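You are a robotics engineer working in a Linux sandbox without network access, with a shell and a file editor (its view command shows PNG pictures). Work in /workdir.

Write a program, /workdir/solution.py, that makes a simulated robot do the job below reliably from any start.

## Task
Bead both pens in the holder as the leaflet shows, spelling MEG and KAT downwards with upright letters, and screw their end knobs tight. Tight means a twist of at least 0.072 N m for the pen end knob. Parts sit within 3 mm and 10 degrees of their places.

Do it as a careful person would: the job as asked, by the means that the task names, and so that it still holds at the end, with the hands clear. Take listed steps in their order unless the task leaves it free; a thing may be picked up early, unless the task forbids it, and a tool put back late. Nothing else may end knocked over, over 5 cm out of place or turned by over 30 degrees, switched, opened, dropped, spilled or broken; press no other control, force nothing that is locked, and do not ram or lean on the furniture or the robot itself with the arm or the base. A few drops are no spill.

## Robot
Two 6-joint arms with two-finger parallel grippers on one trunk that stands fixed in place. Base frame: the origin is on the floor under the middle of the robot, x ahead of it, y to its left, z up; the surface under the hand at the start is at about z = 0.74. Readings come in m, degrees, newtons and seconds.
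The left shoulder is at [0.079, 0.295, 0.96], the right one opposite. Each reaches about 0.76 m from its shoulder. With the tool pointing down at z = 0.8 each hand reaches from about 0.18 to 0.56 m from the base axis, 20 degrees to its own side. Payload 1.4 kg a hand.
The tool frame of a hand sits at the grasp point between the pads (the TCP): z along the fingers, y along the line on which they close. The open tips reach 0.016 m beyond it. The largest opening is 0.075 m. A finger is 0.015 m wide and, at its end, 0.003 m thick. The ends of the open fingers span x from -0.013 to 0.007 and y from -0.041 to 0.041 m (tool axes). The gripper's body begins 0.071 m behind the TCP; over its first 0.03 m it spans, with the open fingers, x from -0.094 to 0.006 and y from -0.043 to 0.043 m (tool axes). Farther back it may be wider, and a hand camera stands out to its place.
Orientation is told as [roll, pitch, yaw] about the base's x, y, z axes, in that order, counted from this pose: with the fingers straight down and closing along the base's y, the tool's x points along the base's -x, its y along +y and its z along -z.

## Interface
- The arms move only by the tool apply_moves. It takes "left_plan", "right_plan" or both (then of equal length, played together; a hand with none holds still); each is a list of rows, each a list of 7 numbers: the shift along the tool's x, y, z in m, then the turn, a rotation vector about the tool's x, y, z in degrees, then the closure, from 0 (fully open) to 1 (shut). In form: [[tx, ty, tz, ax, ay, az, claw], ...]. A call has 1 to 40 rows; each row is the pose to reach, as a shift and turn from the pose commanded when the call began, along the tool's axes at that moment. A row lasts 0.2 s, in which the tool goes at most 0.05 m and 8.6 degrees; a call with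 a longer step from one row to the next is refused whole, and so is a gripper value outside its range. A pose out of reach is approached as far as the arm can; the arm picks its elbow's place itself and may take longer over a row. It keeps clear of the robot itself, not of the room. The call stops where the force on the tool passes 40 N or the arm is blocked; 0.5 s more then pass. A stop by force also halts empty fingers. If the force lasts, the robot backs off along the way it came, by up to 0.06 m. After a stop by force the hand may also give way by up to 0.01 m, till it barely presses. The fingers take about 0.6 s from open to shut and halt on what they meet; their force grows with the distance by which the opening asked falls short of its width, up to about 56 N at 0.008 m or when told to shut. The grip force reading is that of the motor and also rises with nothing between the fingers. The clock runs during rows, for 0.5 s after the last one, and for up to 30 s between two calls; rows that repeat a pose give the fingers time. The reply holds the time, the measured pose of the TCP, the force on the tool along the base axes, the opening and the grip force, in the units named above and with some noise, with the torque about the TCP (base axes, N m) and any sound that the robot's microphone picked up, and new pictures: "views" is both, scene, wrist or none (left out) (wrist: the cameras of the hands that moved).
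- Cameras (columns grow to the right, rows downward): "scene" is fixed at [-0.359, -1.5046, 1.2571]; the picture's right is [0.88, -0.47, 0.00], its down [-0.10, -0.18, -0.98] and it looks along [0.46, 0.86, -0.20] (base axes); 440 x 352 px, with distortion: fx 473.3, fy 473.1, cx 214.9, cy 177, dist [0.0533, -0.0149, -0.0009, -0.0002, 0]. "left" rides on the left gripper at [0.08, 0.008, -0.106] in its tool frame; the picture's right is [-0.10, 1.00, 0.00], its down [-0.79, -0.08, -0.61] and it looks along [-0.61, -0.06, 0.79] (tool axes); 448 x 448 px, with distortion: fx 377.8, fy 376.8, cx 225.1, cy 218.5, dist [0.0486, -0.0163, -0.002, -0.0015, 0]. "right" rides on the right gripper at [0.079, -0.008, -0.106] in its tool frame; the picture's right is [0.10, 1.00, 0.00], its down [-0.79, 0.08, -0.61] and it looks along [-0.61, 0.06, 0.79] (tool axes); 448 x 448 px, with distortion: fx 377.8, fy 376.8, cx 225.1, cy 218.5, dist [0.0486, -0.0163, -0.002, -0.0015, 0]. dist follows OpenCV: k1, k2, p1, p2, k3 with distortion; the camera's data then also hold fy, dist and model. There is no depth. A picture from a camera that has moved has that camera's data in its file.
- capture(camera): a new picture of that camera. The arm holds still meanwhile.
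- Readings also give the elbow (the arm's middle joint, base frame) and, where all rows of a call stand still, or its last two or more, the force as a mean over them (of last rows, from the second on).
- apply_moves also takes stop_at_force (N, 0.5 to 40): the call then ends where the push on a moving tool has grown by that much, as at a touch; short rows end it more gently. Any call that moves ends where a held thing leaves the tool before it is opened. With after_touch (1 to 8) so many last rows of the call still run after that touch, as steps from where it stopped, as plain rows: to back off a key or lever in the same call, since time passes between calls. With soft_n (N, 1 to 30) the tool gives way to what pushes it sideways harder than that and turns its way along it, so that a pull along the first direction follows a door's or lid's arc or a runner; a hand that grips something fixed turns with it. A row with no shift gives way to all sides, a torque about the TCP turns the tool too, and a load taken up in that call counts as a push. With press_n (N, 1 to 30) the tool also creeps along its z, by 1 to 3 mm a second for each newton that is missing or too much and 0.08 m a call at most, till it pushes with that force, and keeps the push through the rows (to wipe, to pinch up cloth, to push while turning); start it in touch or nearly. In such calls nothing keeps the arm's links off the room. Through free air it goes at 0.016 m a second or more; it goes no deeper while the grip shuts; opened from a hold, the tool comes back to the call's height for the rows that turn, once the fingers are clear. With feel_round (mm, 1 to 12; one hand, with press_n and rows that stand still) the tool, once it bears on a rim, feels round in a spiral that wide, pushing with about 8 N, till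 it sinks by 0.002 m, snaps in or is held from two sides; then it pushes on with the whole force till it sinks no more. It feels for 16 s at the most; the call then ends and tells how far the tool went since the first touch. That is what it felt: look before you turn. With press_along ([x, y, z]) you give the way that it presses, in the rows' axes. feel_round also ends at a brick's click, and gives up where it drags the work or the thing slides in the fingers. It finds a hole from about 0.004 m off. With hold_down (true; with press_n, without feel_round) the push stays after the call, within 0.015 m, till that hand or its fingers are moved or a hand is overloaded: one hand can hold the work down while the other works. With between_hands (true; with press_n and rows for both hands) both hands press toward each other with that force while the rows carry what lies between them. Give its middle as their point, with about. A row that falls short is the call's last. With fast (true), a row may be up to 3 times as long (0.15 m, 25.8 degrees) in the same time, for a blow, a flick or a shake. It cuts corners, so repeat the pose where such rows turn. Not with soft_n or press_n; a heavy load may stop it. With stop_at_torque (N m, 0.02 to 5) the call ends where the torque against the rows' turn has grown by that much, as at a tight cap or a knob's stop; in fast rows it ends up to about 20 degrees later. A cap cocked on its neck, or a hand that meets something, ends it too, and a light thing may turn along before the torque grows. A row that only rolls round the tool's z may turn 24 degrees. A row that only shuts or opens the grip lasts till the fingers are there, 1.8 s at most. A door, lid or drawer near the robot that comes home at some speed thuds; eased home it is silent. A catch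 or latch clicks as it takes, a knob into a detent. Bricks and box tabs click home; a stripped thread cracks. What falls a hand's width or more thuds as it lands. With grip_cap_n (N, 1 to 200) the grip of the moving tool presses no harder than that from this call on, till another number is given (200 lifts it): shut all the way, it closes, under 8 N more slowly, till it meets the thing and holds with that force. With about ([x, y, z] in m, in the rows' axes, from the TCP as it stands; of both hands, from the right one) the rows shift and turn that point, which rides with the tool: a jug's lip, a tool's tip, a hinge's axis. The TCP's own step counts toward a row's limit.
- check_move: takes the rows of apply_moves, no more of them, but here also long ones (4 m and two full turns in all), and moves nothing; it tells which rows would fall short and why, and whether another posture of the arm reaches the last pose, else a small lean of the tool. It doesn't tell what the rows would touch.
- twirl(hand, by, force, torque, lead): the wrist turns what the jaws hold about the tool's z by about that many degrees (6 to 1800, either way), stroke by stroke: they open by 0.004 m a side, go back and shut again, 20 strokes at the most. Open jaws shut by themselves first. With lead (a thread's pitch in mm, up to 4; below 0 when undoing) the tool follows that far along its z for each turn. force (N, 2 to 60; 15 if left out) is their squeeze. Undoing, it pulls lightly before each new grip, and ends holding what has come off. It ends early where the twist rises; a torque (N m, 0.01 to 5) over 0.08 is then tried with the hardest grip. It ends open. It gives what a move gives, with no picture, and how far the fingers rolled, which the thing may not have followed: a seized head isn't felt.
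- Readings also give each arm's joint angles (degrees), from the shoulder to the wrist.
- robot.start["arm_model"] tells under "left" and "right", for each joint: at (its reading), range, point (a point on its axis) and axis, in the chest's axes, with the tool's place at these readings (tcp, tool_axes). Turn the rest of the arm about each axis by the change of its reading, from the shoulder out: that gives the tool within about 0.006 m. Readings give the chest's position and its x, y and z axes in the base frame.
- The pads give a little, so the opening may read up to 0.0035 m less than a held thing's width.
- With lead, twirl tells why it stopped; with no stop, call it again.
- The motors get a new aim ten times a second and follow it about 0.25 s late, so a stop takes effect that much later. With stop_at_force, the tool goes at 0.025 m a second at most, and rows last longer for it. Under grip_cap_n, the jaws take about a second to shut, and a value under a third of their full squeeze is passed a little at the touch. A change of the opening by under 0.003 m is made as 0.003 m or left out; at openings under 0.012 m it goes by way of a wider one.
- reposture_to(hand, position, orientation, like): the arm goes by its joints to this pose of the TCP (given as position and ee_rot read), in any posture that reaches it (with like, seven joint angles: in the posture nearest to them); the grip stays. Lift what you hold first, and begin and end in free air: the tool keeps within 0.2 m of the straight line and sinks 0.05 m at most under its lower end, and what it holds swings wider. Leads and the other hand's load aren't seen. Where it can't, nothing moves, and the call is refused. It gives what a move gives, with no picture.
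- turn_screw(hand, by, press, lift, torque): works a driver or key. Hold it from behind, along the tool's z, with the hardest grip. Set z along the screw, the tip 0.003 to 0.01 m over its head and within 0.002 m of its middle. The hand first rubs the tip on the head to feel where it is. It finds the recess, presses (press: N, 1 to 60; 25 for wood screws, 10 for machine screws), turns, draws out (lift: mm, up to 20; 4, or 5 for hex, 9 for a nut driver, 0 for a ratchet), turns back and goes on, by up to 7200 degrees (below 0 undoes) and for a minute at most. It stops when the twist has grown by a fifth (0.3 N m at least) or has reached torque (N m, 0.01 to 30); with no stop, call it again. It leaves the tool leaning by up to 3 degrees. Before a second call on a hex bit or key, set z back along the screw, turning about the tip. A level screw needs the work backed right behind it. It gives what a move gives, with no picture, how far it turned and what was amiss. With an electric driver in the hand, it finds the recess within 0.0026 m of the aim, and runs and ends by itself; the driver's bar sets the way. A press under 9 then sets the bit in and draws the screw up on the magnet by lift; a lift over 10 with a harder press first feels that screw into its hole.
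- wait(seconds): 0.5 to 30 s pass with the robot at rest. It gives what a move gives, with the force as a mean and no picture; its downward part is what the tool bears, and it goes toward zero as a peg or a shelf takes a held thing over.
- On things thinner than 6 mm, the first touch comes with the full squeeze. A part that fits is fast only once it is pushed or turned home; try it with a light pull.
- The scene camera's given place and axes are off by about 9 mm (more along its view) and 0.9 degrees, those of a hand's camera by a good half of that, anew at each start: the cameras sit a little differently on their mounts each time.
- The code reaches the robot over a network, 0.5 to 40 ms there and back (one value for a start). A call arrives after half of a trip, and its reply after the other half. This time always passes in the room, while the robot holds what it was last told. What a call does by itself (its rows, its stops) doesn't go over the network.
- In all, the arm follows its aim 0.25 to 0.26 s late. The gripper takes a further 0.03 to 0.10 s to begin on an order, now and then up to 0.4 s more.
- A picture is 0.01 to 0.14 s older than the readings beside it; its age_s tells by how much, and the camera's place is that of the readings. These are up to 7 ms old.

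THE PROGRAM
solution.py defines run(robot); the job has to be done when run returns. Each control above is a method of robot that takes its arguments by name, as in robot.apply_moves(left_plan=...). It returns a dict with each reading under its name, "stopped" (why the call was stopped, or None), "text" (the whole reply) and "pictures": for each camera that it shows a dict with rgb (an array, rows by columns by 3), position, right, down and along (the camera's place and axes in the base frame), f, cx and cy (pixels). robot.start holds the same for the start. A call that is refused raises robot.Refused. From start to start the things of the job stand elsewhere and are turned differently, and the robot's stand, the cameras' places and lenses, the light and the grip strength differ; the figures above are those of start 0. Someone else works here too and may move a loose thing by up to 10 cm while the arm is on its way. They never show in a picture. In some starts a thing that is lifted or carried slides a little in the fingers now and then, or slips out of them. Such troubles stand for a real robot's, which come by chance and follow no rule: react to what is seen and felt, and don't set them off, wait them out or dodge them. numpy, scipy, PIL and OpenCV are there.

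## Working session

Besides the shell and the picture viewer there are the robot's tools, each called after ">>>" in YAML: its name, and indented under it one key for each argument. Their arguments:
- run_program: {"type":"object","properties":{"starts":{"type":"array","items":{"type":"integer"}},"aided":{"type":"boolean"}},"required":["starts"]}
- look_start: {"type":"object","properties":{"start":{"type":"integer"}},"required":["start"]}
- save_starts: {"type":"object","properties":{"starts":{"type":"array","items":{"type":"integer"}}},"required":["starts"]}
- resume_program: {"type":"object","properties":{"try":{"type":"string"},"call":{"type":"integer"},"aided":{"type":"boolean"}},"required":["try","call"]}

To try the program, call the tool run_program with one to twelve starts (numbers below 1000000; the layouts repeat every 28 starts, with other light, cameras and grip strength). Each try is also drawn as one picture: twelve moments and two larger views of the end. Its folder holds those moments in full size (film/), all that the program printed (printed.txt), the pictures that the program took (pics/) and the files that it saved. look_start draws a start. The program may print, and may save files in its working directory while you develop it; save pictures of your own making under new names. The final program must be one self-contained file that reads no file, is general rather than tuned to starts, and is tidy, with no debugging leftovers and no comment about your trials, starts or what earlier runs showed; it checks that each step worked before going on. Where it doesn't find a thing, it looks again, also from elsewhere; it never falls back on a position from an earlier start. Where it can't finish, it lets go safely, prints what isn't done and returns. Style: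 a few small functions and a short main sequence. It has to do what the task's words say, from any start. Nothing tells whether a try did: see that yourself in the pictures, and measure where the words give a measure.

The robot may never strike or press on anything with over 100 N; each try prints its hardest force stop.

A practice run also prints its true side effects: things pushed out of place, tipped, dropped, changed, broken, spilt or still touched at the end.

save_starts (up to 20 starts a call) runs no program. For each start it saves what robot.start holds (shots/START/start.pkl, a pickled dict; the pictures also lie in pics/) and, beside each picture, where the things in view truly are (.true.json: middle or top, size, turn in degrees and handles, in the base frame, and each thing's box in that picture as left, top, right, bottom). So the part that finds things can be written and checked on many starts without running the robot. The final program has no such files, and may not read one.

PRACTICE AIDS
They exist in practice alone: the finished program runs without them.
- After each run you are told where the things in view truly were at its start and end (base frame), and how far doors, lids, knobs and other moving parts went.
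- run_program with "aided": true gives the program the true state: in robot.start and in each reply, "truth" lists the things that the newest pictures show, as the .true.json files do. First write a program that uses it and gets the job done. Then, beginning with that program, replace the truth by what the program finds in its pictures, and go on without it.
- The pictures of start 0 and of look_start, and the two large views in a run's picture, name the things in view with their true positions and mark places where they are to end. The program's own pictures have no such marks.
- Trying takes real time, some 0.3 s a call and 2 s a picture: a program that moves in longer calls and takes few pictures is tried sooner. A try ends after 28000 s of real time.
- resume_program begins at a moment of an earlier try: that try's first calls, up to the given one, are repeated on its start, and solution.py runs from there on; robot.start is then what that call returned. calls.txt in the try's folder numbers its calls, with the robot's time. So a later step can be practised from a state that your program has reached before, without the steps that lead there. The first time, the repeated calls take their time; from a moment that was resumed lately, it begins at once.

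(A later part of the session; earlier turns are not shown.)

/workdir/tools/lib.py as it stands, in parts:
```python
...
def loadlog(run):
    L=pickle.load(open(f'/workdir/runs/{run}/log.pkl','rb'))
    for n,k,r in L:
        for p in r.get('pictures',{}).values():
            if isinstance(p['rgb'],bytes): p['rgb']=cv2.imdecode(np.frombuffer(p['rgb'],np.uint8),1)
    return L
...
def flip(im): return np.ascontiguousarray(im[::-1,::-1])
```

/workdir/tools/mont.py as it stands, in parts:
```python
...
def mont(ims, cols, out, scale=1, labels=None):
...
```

```bash
cd /workdir && for f in parts/*.py; do echo "#### $f"; cat $f; done; for f in tools/build.sh tools/dev.py tools/lib.py tools/e_survey.py; do echo "#### $f"; cat $f; done
```

```text
#### parts/00_head.py
"""Beads the two name pens as the leaflet shows and screws their end knobs tight.

Lengths are in metres and angles in radians. A pose is a 4 x 4 matrix in the base frame.
"""
from dataclasses import dataclass, field

import cv2
import numpy as np
from scipy.optimize import least_squares
from scipy.spatial.transform import Rotation

MM, DEG = 1e-3, np.pi / 180
X, Y, Z = np.eye(3)
TABLE = 0.74


class Trouble(Exception):
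    """A step that could not be done."""


#### parts/10_geom.py
# ---------------------------------------------------------------- geometry

def turn(axis, angle):
    return Rotation.from_rotvec(np.multiply.outer(angle, axis)).as_matrix()


def pose(place=(0, 0, 0), axes=np.eye(3)):
    result = np.zeros(np.broadcast_shapes(np.shape(place)[:-1], np.shape(axes)[:-2]) + (4, 4))
    result[..., :3, :3], result[..., :3, 3], result[..., 3, 3] = axes, place, 1
    return result


def carry(frame, points):
    """Points given in a frame (or in each of many frames), in the frame's parent."""
    return points @ np.swapaxes(frame[..., :3, :3], -1, -2) + frame[..., None, :3, 3]


def inverse(frame):
    return np.linalg.inv(frame)


def rotation_vector(axes):
    return Rotation.from_matrix(axes).as_rotvec()


def unit(vectors):
    return vectors / np.linalg.norm(vectors, axis=-1, keepdims=True)


def wrap(angle, period=2 * np.pi):
    return (angle + period / 2) % period - period / 2


DOWN = np.diag([-1.0, 1.0, -1.0])


def aim(heading, tilt, roll=0.0):
    """Tool axes with the fingers tilted from straight down towards a heading."""
    return turn(Z, heading) @ turn(Y, -np.asarray(tilt)) @ turn(Z, roll) @ DOWN


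#### parts/20_kin.py
# ---------------------------------------------------------------- the arms

SHOULDER, UPPER_ARM, FOREARM, WRIST = 0.02 * X, 0.264 * Z, 0.245 * X + 0.06 * Z, -0.074 * Z
HAND = np.array([-0.044, 0, -0.1663])
JOINT_AXES = (Z, Y, Y, Y, X, Z)
JOINT_RANGE = np.array([[-140, -86, -75, -176.5, -85, -115], [140, 116, 83, -3.5, 85, 115]]) * DEG


def links(base, joints):
    """The frames of the six joints and of the tool, for one posture or many."""
    offsets = (base, SHOULDER, UPPER_ARM, FOREARM, WRIST, 0 * Z)
    frames = [np.eye(4)]
    for offset, axis, angle in zip(offsets, JOINT_AXES, np.moveaxis(joints, -1, 0)):
        frames.append(frames[-1] @ pose(offset, turn(axis, angle)))
    return frames[1:] + [frames[-1] @ pose(HAND, DOWN)]


def posture(base, tool):
    """The joint angles, elbow up, for one tool pose or many; NaN where it is too far."""
    axes = tool[..., :3, :3] @ DOWN
    wrist = tool[..., :3, 3] - axes @ HAND - base
    swing = np.arctan2(wrist[..., 1], wrist[..., 0])
    pitch, side, roll = Rotation.from_matrix(turn(Z, -swing) @ axes).as_euler("YXZ").T
    out = np.hypot(wrist[..., 0], wrist[..., 1]) - SHOULDER[0] - WRIST[2] * np.sin(pitch)
    up = wrist[..., 2] - WRIST[2] * np.cos(pitch)
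    upper, fore = UPPER_ARM[2], np.linalg.norm(FOREARM)
    cosine = (out ** 2 + up ** 2 - upper ** 2 - fore ** 2) / (2 * upper * fore)
    bend = np.arccos(np.where(cosine <= 1, cosine, np.nan))
    shoulder = np.arctan2(out, up) - np.arctan2(fore * np.sin(bend), upper + fore * np.cos(bend))
    elbow = bend - np.arctan2(FOREARM[0], FOREARM[2])
    return np.stack([swing, shoulder, elbow, pitch - shoulder - elbow, side, roll], -1)


#### parts/25_arm.py
OPENING = 75 * MM
ROW_SHIFT, ROW_TURN = 40 * MM, 7.5 * DEG


class Arm:
    """One arm: its last readings, its calibration and its moves, all in true poses."""

    def __init__(self, robot, name):
        self.robot, self.name, self.reading = robot, name, robot.start
        self.side = 1 if name == "left" else -1
        self.base = np.array(robot.start["chest position"]) + [0.06, 0.3 * self.side, 0]
        self.offsets, self.sag, self.mount = np.zeros(6), np.zeros(6), np.eye(4)
        self.claw = 0.0

    def read(self, what):
        return self.reading[f"{self.name}_{what}"]

    @property
    def motors(self):
        angles = np.delete(self.read("joint angles"), 2) - [0, 0, 90, 90, 90, 0]
        return angles * [-self.side, 1, 1, 1, self.side, self.side] * DEG

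    @property
    def told(self):
        """The tool's pose as the motors tell it."""
        axes = Rotation.from_euler("xyz", self.read("ee_rot"), degrees=True).as_matrix()
        return pose(self.read("position"), axes @ DOWN)

    @property
    def tool(self):
        return self.correction(self.motors) @ self.told

    def bend(self, joints):
        """How far the joints truly lie from their readings: offsets, and sag under the hand's weight."""
        frames = links(self.base, joints)
        levers = [np.cross(frame[..., :3, :3] @ axis, frames[-1][..., :3, 3] - frame[..., :3, 3])[..., 2]
                  for frame, axis in zip(frames, JOINT_AXES)]
        return self.offsets - self.sag * np.stack(levers, -1)

    def correction(self, motors, play=0.0):
        true = links(self.base, motors + self.bend(motors) + play)[-1]
        return true @ inverse(links(self.base, motors)[-1])

    def motors_for(self, tools):
        joints = np.nan_to_num(posture(self.base, tools), nan=np.pi)
        return joints - self.bend(joints)

    def reaches(self, tools):
        motors = self.motors_for(tools)
        return ((motors > JOINT_RANGE[0]) & (motors < JOINT_RANGE[1])).all(-1)

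    def play(self, steps, claws=None, **options):
        """Plays rows, given as poses seen from the tool; returns why they were stopped, or None."""
        claws = [self.claw] * len(steps) if claws is None else claws
        rows = np.c_[steps[:, :3, 3], rotation_vector(steps[:, :3, :3]) / DEG, claws]
        self.reading = self.robot.apply_moves(**{f"{self.name}_plan": rows.tolist()}, **options)
        self.claw = float(claws[-1])
        return self.reading["stopped"]

    def follow(self, motors, **options):
        """Goes through postures that lie close together, in as few rows as the limits allow."""
        tools = links(self.base, motors)[-1]
        tools = np.concatenate([self.told[None], tools])
        steps = inverse(tools[:-1]) @ tools[1:]
        effort = np.maximum(np.linalg.norm(steps[:, :3, 3], axis=1) / ROW_SHIFT,
                            np.linalg.norm(rotation_vector(steps[:, :3, :3]), axis=1) / ROW_TURN)
        total = np.r_[0, np.cumsum(effort)]
        picks = np.searchsorted(total, np.linspace(0, total[-1], int(total[-1] / 0.9) + 2)[1:] - 1e-9)
        for part in np.array_split(picks, len(picks) // 40 + 1):
            stopped = self.play(inverse(self.told) @ tools[part], **options)
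            if stopped:
                return stopped

    def glide(self, tool, **options):
        """Goes to a pose by the joints."""
        return self.follow(np.linspace(self.motors, self.motors_for(tool), 200), **options)

    def open_to(self, width, rows=1, **options):
        return self.play(np.tile(np.eye(4), (rows, 1, 1)), [1 - width / OPENING] * rows, **options)

    def look(self):
        self.play(np.eye(4)[None], views="wrist")
        return Shot(self, self.reading["pictures"][self.name])


#### parts/30_shot.py
# ---------------------------------------------------------------- pictures

class Shot:
    """A picture of a hand camera, with the arm's state when it was taken."""

    def __init__(self, arm, picture):
        self.arm, self.motors, self.told, self.width = arm, arm.motors, arm.told, arm.read("grip_width")
        self.rgb = np.asarray(picture["rgb"], np.uint8)
        self.lens = np.array([[picture["f"], 0, picture["cx"]], [0, picture["fy"], picture["cy"]], [0, 0, 1]])
        self.distortion = np.asarray(picture["dist"], float)
        axes = np.c_[picture["right"], picture["down"], picture["along"]]
        self.told_camera = pose(picture["position"], Rotation.from_matrix(axes).as_matrix())
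        self.place()

    def place(self, play=0.0):
        correction = self.arm.correction(self.motors, play)
        self.tool, self.camera = correction @ self.told, correction @ self.told_camera @ self.arm.mount
        self.eye = self.camera[:3, 3]

    def pixels(self, points):
        seen = (points - self.eye) @ self.camera[:3, :3]
        x, y = np.moveaxis(np.clip(seen[..., :2] / np.maximum(seen[..., 2:], MM), -1.2, 1.2), -1, 0)
        k1, k2, p1, p2, _ = self.distortion
        r2 = x * x + y * y
        radial = 1 + k1 * r2 + k2 * r2 * r2
        bent = [x * radial + 2 * p1 * x * y + p2 * (r2 + 2 * x * x), y * radial + 2 * p2 * x * y + p1 * (r2 + 2 * y * y)]
        return np.stack(bent, -1) * np.diag(self.lens)[:2] + self.lens[:2, 2]

    def sights(self, pixels):
        """The directions of pixels in the camera's frame."""
        flat = cv2.undistortPoints(np.reshape(pixels, (-1, 1, 2)).astype(float), self.lens, self.distortion)[:, 0]
        return unit(np.c_[flat, np.ones(len(flat))])

    def on_level(self, pixels, height):
        rays = self.sights(pixels) @ self.camera[:3, :3].T
        return self.eye + rays * (height - self.eye[2]) / np.minimum(rays[:, 2:], -1e-3)


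#### parts/90_main.py
def run(robot):
    pass
#### tools/build.sh
#!/bin/bash
# build.sh [experiment file]: development build
cd /workdir; cat parts/*.py tools/dev.py $1 > solution.py; python3 -m py_compile solution.py
#### tools/dev.py


# ================= development wrapper (not part of the final program)
import pickle as _pk, time as _tm, os as _os, traceback as _tb, builtins as _bi
np.set_printoptions(precision=4, suppress=True, linewidth=220)
class _Rec:
    def __init__(s, robot):
        s._r = robot; s.start = robot.start; s.Refused = robot.Refused; s.log = [('start', {}, robot.start)]; s.notes = []
    def __getattr__(s, name):
        def call(*a, **k):
            r = getattr(s._r, name)(*a, **k)
            s.log.append((name, k, r))
            return r
        return call
_REC = None
def note(*a):
    _REC.notes.append(f'[{len(_REC.log)-1 + _BASE}] ' + ' '.join(str(x) for x in a))
def checkpoint(obj):
    _pk.dump(obj, open(f'ck_{len(_REC.log)-1 + _BASE:04d}.pkl', 'wb'))
_BASE = 0
_run = run
def run(robot):
    global _REC
    _REC = _Rec(robot); t0 = _tm.time()
    try:
        globals().get('experiment', _run)(_REC)
    except Exception:
        note(_tb.format_exc()); _bi.print(_tb.format_exc()[-500:])
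    finally:
        for n, k, r in _REC.log:
            for p in r.get('pictures', {}).values():
                if not isinstance(p['rgb'], bytes): p['rgb'] = cv2.imencode('.png', p['rgb'])[1].tobytes()
        _pk.dump(_REC.log, open('log.pkl', 'wb'))
        open('notes.txt', 'w').write('\n'.join(_REC.notes) + '\n')
        _bi.print('real', round(_tm.time() - t0), 's; pictures', sum(len(r.get('pictures', {})) for n, k, r in _REC.log))
#### tools/lib.py
import sys,pickle,glob,json,os,numpy as np,cv2
sys.path.insert(0,'/workdir/tools')
from mont import mont
from plot import scat
np.set_printoptions(precision=4,suppress=True,linewidth=220)
def loadlog(run):
    L=pickle.load(open(f'/workdir/runs/{run}/log.pkl','rb'))
    for n,k,r in L:
        for p in r.get('pictures',{}).values():
            if isinstance(p['rgb'],bytes): p['rgb']=cv2.imdecode(np.frombuffer(p['rgb'],np.uint8),1)
    return L
def source():
    return ''.join(open(f).read() for f in sorted(glob.glob('/workdir/parts/*.py')))
def use(g):
    open('/workdir/tmp/src.py','w').write(source())
    exec(compile(source(),'/workdir/tmp/src.py','exec'),g)
    g.setdefault('note',lambda *a:None); g.setdefault('checkpoint',lambda *a:None)
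def flip(im): return np.ascontiguousarray(im[::-1,::-1])
#### tools/e_survey.py
SURVEY=[((.22,.26,1.0),35,0,0),((.38,.26,.965),10,0,0),((.45,.28,.96),-55,10,0),((.52,.2,.955),-25,12,0),((.56,.1,.96),-15,32,0),((.48,.06,.96),0,20,-25),((.36,-.02,.96),30,12,0),((.41,.12,.955),-10,0,0),((.33,.15,.98),-20,42,0),((.25,.05,.99),0,0,0)]
def park(a): a.glide(pose((.2,.3*a.side,1.06),aim(0,15*DEG)))
def experiment(robot):
    arms=[Arm(robot,'left'),Arm(robot,'right')]
    park(arms[1])
    for a in arms:
        a.claw=.9;s=a.side
        for p,hd,tl,ro in SURVEY:
            st=a.glide(pose(np.array(p)*[1,s,1],aim(s*hd*DEG,tl*DEG,s*ro*DEG)));a.look()
            if st: print(st)
        park(a)
```

```bash
cd /workdir && cat tools/mont.py tools/plot.py tools/sfm.py tools/ba.py; ls runs/010_start0 runs/010_start0/pics | head -60; ls tmp
```

```text
import sys, pickle, numpy as np, cv2
def mont(ims, cols, out, scale=1, labels=None):
    h=max(i.shape[0] for i in ims); w=max(i.shape[1] for i in ims)
    rows=(len(ims)+cols-1)//cols
    M=np.zeros((rows*h,cols*w,3),np.uint8)
    for k,i in enumerate(ims):
        i=np.ascontiguousarray(i).copy()
        if labels: cv2.putText(i,str(labels[k]),(3,14),0,0.45,(255,255,0),1)
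        M[k//cols*h:k//cols*h+i.shape[0],k%cols*w:k%cols*w+i.shape[1]]=i
    if scale!=1: M=cv2.resize(M,None,fx=scale,fy=scale,interpolation=cv2.INTER_CUBIC if scale>1 else cv2.INTER_AREA)
    cv2.imwrite(out,M[...,::-1])
import numpy as np,cv2
def scat(x,y,title='',w=320,h=200,yl=None,line=False):
    im=np.full((h,w,3),255,np.uint8);x=np.array(x,float);y=np.array(y,float)
    if y.ndim==1:y=y[:,None]
    yl=yl or (y.min(),y.max()+1e-9)
    X=(x-x.min())/(np.ptp(x)+1e-9)*(w-20)+10
    y0=int(h-10-(0-yl[0])/(yl[1]-yl[0])*(h-30));cv2.line(im,(0,y0),(w,y0),(200,200,200))
    for k,c in zip(range(y.shape[1]),[(255,0,0),(0,150,0),(0,0,255),(200,150,0),(200,0,200),(0,180,180)]):
        Y=h-10-(y[:,k]-yl[0])/(yl[1]-yl[0])*(h-30)
        for a,b in zip(X,Y): cv2.circle(im,(int(a),int(b)),2,c,-1)
        if line: cv2.polylines(im,[np.c_[X,Y].astype(np.int32)],False,c)
    cv2.putText(im,f'{title} x[{x.min():.3g},{x.max():.3g}] y[{yl[0]:.3g},{yl[1]:.3g}]',(2,12),0,.36,(0,0,0));cv2.rectangle(im,(0,0),(w-1,h-1),(0,0,0))
    return im
import sys,pickle,numpy as np,cv2,time
sys.path.insert(0,'tools')
from kin import *
from scipy.optimize import least_squares
from scipy.sparse import lil_matrix
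np.set_printoptions(precision=3,suppress=True,linewidth=200)
def Kmat(P): return np.array([[P['f'],0,P['cx']],[0,P['fy'],P['cy']],[0,0,1]])
def camR(P): return Rot.from_matrix(np.c_[P['right'],P['down'],P['along']]).as_matrix()
def load(run,h):
    Lg=pickle.load(open(f'runs/{run}/log.pkl','rb'))
    return [r for t,r in Lg if t[0]=='cal' and t[1]==h]
def tracks(Rs,h):
    ims=np.array([r['pictures'][h]['rgb'] for r in Rs])
    g=np.array([cv2.cvtColor(i,cv2.COLOR_RGB2GRAY) for i in ims])
    p80=np.percentile(g,35,axis=0); 
    mask=(np.percentile(g,80,axis=0)>0)
    sift=cv2.SIFT_create(contrastThreshold=0.02,enable_precise_upscale=True)
    m=np.full((448,448),255,np.uint8)
    import json
    cv2.fillPoly(m,[np.array(p) for p in ([[0,448],[0,290],[122,160],[140,170],[140,335],[300,335],[305,165],[335,165],[448,280],[448,448]],)],0)
    F=[]
    for r,gi in zip(Rs,g):
        P=r['pictures'][h]
        k,d=sift.detectAndCompute(gi,m)
        uv=np.array([a.pt for a in k]); sz=np.array([a.size for a in k])
        ok=sz<9; uv=uv[ok]; d=d[ok]
        xy=cv2.undistortPoints(uv[:,None],Kmat(P),P['dist'])[:,0]
        F.append((xy,d))
    par={}
    def find(a):
        while par.setdefault(a,a)!=a: a=par[a]
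        return a
    bf=cv2.BFMatcher()
    for i in range(len(F)):
        for j in range(i):
            mm=[a for a,b in bf.knnMatch(F[i][1],F[j][1],k=2) if a.distance<.7*b.distance]
            if len(mm)<12: continue
            a=np.array([F[i][0][x.queryIdx] for x in mm]);b=np.array([F[j][0][x.trainIdx] for x in mm])
            Pi,Pj=Rs[i]['pictures'][h],Rs[j]['pictures'][h]
            ra=np.c_[a,np.ones(len(a))]@camR(Pi).T; rb=np.c_[b,np.ones(len(a))]@camR(Pj).T
            n=np.cross(ra,Pi['position']-Pj['position']); n/=np.linalg.norm(n,axis=1)[:,None]
            ok=np.abs((n*rb).sum(1))<.08
            if ok.sum()<12: continue
            E,inl=cv2.findEssentialMat(a[ok],b[ok],np.eye(3),cv2.RANSAC,.999,.8/378)
            if inl is None or inl.sum()<10: continue
            for x,o in zip(np.array(mm)[ok],inl[:,0]):
                if o: par[find((i,x.queryIdx))]=find((j,x.trainIdx))
    T={}
    for a in list(par): T.setdefault(find(a),[]).append(a)
    T=[t for t in T.values() if len(t)>=3 and len({a[0] for a in t})==len(t)]
    obs=np.array([(k,i,*F[i][0][f]) for k,t in enumerate(T) for i,f in t])
    return obs
if __name__=='__main__':
    for run in sys.argv[1:]:
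        for h in ['left','right']:
            Rs=load(run,h); o=tracks(Rs,h); print(run,h,len(o),o[:,0].max(),np.bincount(o[:,1].astype(int)))
            pickle.dump(o,open(f'tmp/tr_{run}_{h}.pkl','wb'))
from sfm import *
def prep(run,h,start):
    Rs=load(run,h);K=Kin(start,h)
    P0=start['pictures'][h]
    Q=[];M=[]
    for r in Rs:
        P=r['pictures'][h];Rt=rpy(*r[h+'_ee_rot']);M.append((Rt.T@(P['position']-r[h+'_position']),Rot.from_matrix(Rt.T@camR(P))))
    t=np.mean([m[0] for m in M],0);Rm=Rot.concatenate([m[1] for m in M]).mean().as_matrix()
    out=[]
    for r in Rs:
        P=r['pictures'][h];Rt=camR(P)@Rm.T;p=(np.array(r[h+'_position'])+P['position']-Rt@t)/2
        q,e=K.ik(p,Rt,np.array(r[h+'_joint angles'])[IDX])
        _,_,J,Pt=K.fk(q,True)
        ax=J[3:].T
        # gravity torque basis
        coms=[(1,(Pt[1]+Pt[2])/2,1.2),(2,(Pt[2]+Pt[3])/2,1.0),(3,(Pt[3]+Pt[4])/2,.45),(4,Pt[5],.4),(5,p+Rt@[-.04,0,-.09],.75)]
        tau=np.array([sum(np.cross(c-Pt[j],[0,0,-9.81*m])@ax[j] for k,c,m in coms if k>=j) for j in range(6)])
        out.append(dict(q=q,pos=P['position'],R=camR(P),ax=ax,pt=Pt,tau=tau,Rt=Rt,p=p))
    return out
def apply(o,dq,mount):
    R=o['R']@rot(mount[3:]);p=o['pos']+o['R']@mount[:3]
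    for j in range(5,-1,-1):
        Rj=rot(o['ax'][j]*dq[j]);R=Rj@R;p=o['pt'][j]+Rj@(p-o['pt'][j])
    return p,R
def resid(C,Rm,obs,w=None):
    k=obs[:,0].astype(int);i=obs[:,1].astype(int);n=k.max()+1
    d=np.einsum('nij,nj->ni',Rm[i],np.c_[obs[:,2:4],np.ones(len(k))]);d/=np.linalg.norm(d,axis=1)[:,None]
    A0=np.eye(3)-d[:,:,None]*d[:,None,:]
    ww=np.ones(len(k)) if w is None else w
    for it in range(2):
        A=A0*(ww if it==0 else ww/((X[k]-C[i])**2).sum(1))[:,None,None]
        S=np.zeros((n,3,3));b=np.zeros((n,3));np.add.at(S,k,A);np.add.at(b,k,np.einsum('nij,nj->ni',A,C[i]))
        X=np.linalg.solve(S+1e-9*np.eye(3),b[...,None])[...,0]
    c=np.einsum('nji,nj->ni',Rm[i],X[k]-C[i])
    return (c[:,:2]/c[:,2:]-obs[:,2:4])*378,X
def fit(f,x0,prior,obs,its=12,w=None):
    x=x0.copy();w=np.ones(len(obs)) if w is None else w
    for it in range(its):
        r,X=resid(*f(x),obs,w);e=np.linalg.norm(r,axis=1);s=max(np.median(e),.2)
        w=1/(1+(e/(2*s))**2)**2
        r,X=resid(*f(x),obs,w)
        J=np.array([(resid(*f(x+1e-5*np.eye(len(x))[a]),obs,w)[0]-r).ravel()/1e-5 for a in range(len(x))]).T
        W=np.repeat(w,2)/s**2
        H=J.T@(J*W[:,None])+np.diag(1/prior**2)
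        x=x-np.linalg.solve(H,J.T@(W*r.ravel())+(x-x0)/prior**2)
    r,X=resid(*f(x),obs,w)
    return x,np.linalg.norm(r,axis=1),X,w,np.sqrt(np.diag(np.linalg.inv(H)))
if __name__=='__main__':
  start=pickle.load(open('shots/2/start.pkl','rb'))
  for run in ['006_start2','006_start30']:
    for h in ['left','right']:
        O=prep(run,h,start);obs=pickle.load(open(f'tmp/tr_{run}_{h}.pkl','rb'))
        print(run,h,'tau rng',np.min([o['tau'] for o in O],0),np.max([o['tau'] for o in O],0))
        def f(x):
            a=[apply(o,x[:6]+x[12:18]*o['tau']+x[18:24]*np.tanh(o['tau']/.03),x[6:12]) for o in O]
            return np.array([b[0] for b in a]),np.array([b[1] for b in a])
        for name,pr in [('off',[1e-9]*12),('comp',[.01]*6+[1e-9]*6),('comp+play',[.01]*6+[1e-9]*4+[.02]*2)]:
            prior=np.array([1e-9]+[.05]*5+[.005]*3+[.01]*3+pr)
            x,e,X,w,sd=fit(f,np.zeros(24),prior,obs,8)
            print(name,'med',np.median(e).round(3),'off',np.degrees(x[:6]),'mt',x[6:9]*1e3,np.degrees(x[9:12]),'c',np.degrees(x[12:18]),'b',np.degrees(x[18:24]))
        pickle.dump((x,w),open(f'tmp/fit_{run}_{h}.pkl','wb'))
runs/010_start0:
calls.txt
film
film.png
log.pkl
notes.txt
pics
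printed.txt
solution.py

runs/010_start0/pics:
000_left.json
000_left.png
000_right.json
000_right.png
000_scene.json
000_scene.png
003_left.json
003_left.png
006_left.json
006_left.png
008_left.json
008_left.png
011_left.json
011_left.png
013_left.json
013_left.png
015_left.json
015_left.png
018_left.json
018_left.png
020_left.json
020_left.png
023_left.json
023_left.png
025_left.json
025_left.png
029_right.json
029_right.png
031_right.json
031_right.png
034_right.json
034_right.png
036_right.json
036_right.png
038_right.json
038_right.png
041_right.json
041_right.png
043_right.json
043_right.png
046_right.json
046_right.png
048_right.json
048_right.png
051_right.json
051_right.png
a.png
b.png
fit2_006_start2_left.pkl
fit2_006_start2_right.pkl
fit2_006_start30_left.pkl
fit2_006_start30_right.pkl
fit_006_start2_left.pkl
fit_006_start2_right.pkl
fit_006_start30_left.pkl
fit_006_start30_right.pkl
sc.png
src.py
st0.png
st12.png
st16.png
st20.png
st24.png
st4.png
st8.png
tr_006_start2_left.pkl
tr_006_start2_right.pkl
tr_006_start30_left.pkl
tr_006_start30_right.pkl
```

View /workdir/start0/pics/000_scene.png

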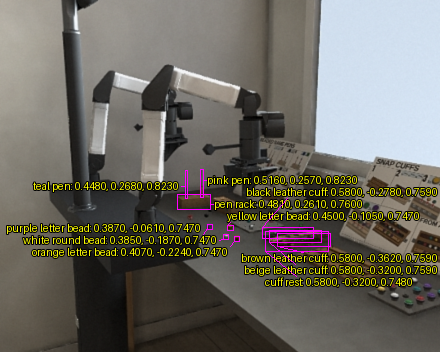

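```bash
cd /workdir && cat > tools/t6.py <<'E'
from lib import *
run=sys.argv[1];h=sys.argv[2]
L=loadlog(run)
ims=[flip(r['pictures'][h]['rgb']) for n,k,r in L[1:] if h in r.get('pictures',{})]
mont(ims,4,'tmp/a.png',labels=list(range(len(ims))))
E
python3 tools/t6.py 010_start0 left; python3 - <<'E'
import sys;sys.path.insert(0,'/workdir/tools')
from lib import *
L=loadlog('010_start0')
print(L[3][2].keys())
for t in L[8][2]['truth'] if not isinstance(L[8][2]['truth'],dict) else L[8][2]['truth'].items(): print(t)
E
```

```text
dict_keys(['stopped', 'text', 't', 'left_position', 'left_ee_rot', 'left_force', 'left_mean force', 'left_moment', 'left_grip_width', 'left_grasp_force', 'left_joint angles', 'left_elbow', 'right_position', 'right_ee_rot', 'right_force', 'right_mean force', 'right_moment', 'right_grip_width', 'right_grasp_force', 'right_joint angles', 'right_elbow', "left joints allow a turn about the tool's z of", 'chest position', 'chest axes', 'truth', 'pictures'])
{'name': 'pink pen', 'centre': [0.516, 0.257, 0.823], 'size': [0.011, 0.013, 0.155], 'yaw': -96.0, 'tilt': 0, 'foot_top_z': [0.746, 0.901]}
{'name': 'white round bead', 'centre': [0.706, 0.102, 0.747], 'size': [0.017, 0.017, 0.014], 'yaw': 161.0, 'tilt': 0, 'foot_top_z': [0.74, 0.754]}
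{'name': 'yellow letter bead', 'centre': [0.45, -0.105, 0.747], 'size': [0.014, 0.014, 0.014], 'yaw': 19.0, 'tilt': 0, 'foot_top_z': [0.74, 0.754]}
{'name': 'red letter bead', 'centre': [0.378, 0.082, 0.747], 'size': [0.014, 0.014, 0.014], 'yaw': -138.0, 'tilt': 0, 'foot_top_z': [0.74, 0.754]}
{'name': 'white round bead', 'centre': [0.385, -0.187, 0.747], 'size': [0.017, 0.017, 0.014], 'yaw': 59.0, 'tilt': 0, 'foot_top_z': [0.74, 0.754]}
{'name': 'teal pen', 'centre': [0.448, 0.268, 0.823], 'size': [0.011, 0.013, 0.155], 'yaw': -96.0, 'tilt': 2, 'foot_top_z': [0.746, 0.901]}
{'name': 'black round bead', 'centre': [0.447, 0.077, 0.747], 'size': [0.017, 0.017, 0.014], 'yaw': 81.0, 'tilt': 0, 'foot_top_z': [0.74, 0.754]}
{'name': 'blue letter bead', 'centre': [0.7, -0.094, 0.747], 'size': [0.014, 0.014, 0.014], 'yaw': 81.0, 'tilt': 0, 'foot_top_z': [0.74, 0.754]}
{'name': 'purple letter bead', 'centre': [0.387, -0.061, 0.747], 'size': [0.014, 0.014, 0.014], 'yaw': -94.0, 'tilt': 0, 'foot_top_z': [0.74, 0.754]}
{'name': 'orange letter bead', 'centre': [0.407, -0.224, 0.747], 'size': [0.014, 0.014, 0.014], 'yaw': 67.0, 'tilt': 0, 'foot_top_z': [0.74, 0.754]}
{'name': 'black round bead', 'centre': [0.497, 0.141, 0.747], 'size': [0.017, 0.017, 0.014], 'yaw': -140.0, 'tilt': 0, 'foot_top_z': [0.74, 0.754]}
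{'name': 'pen end knob', 'centre': [0.503, -0.048, 0.756], 'size': [0.014, 0.014, 0.016], 'yaw': 90.0, 'tilt': 0, 'foot_top_z': [0.748, 0.763]}
{'name': 'pen end knob', 'centre': [0.503, -0.162, 0.756], 'size': [0.014, 0.014, 0.016], 'yaw': 90.0, 'tilt': 0, 'foot_top_z': [0.748, 0.763]}
{'name': 'pen rack', 'centre': [0.481, 0.261, 0.76], 'size': [0.06, 0.13, 0.04], 'yaw': -96.0, 'tilt': 0, 'foot_top_z': [0.74, 0.78]}
{'name': 'pen leaflet', 'centre': [0.841, 0.175, 0.873], 'size': [0.42, 0.193, 0.265], 'yaw': -92.0, 'tilt': 0, 'foot_top_z': [0.74, 1.005]}
{'name': 'teal round bead', 'centre': [0.541, -0.086, 0.755], 'size': [0.017, 0.017, 0.014], 'yaw': 90.0, 'tilt': 0, 'foot_top_z': [0.748, 0.762]}
```

View /workdir/tmp/a.png

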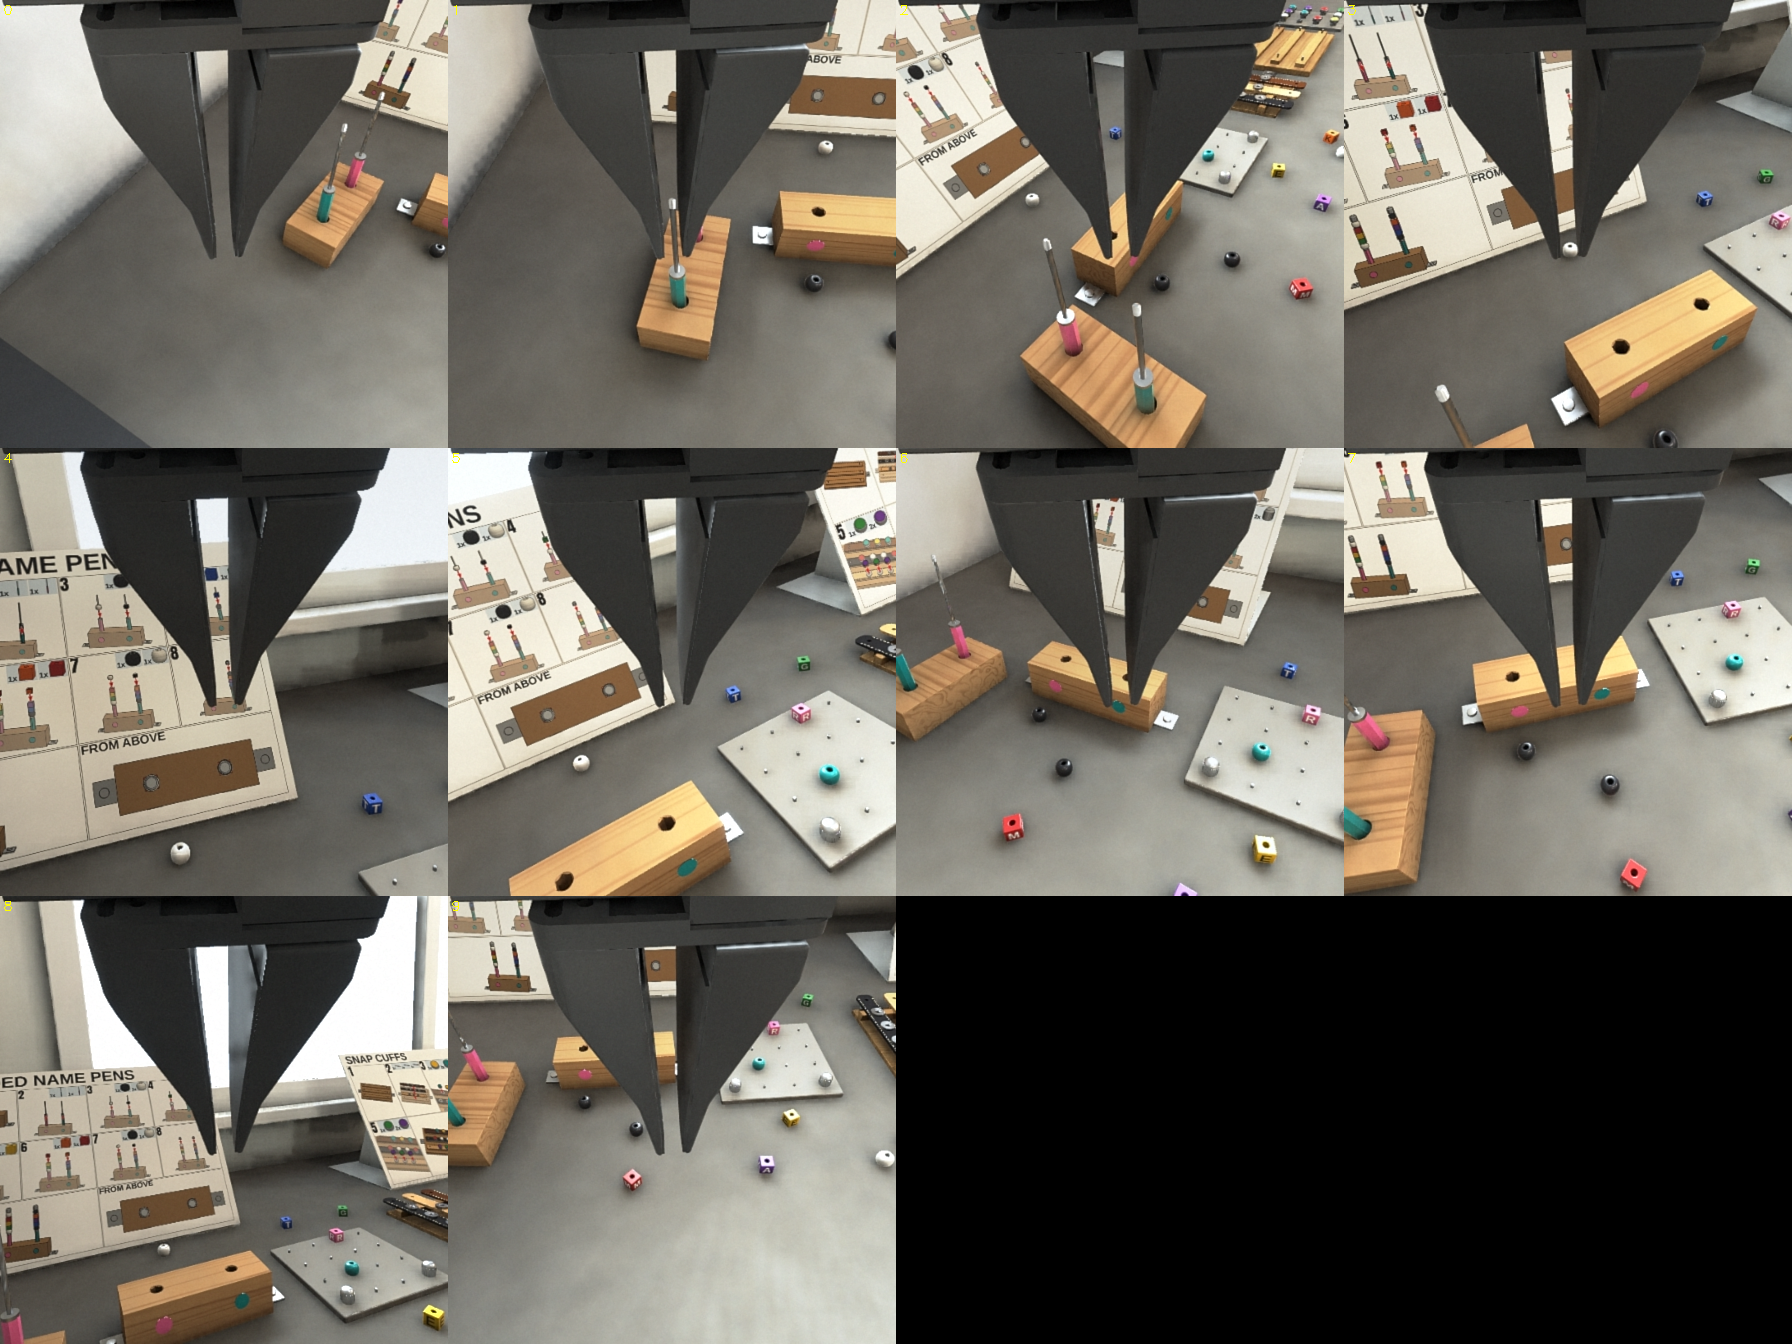

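```bash
cd /workdir && cat > tools/t7.py <<'E'
from lib import *
h=sys.argv[1];i=int(sys.argv[2])
S=[0,3,4,7,9,10,11,19,22,24,25,26]
ims=[]
for s in S:
    L=loadlog(f'010_start{s}')
    ims.append([flip(r['pictures'][h]['rgb']) for n,k,r in L[1:] if h in r.get('pictures',{})][i])
mont(ims,4,'tmp/a.png',labels=S)
E
python3 tools/t7.py left 6
```

```text
(no output)
```

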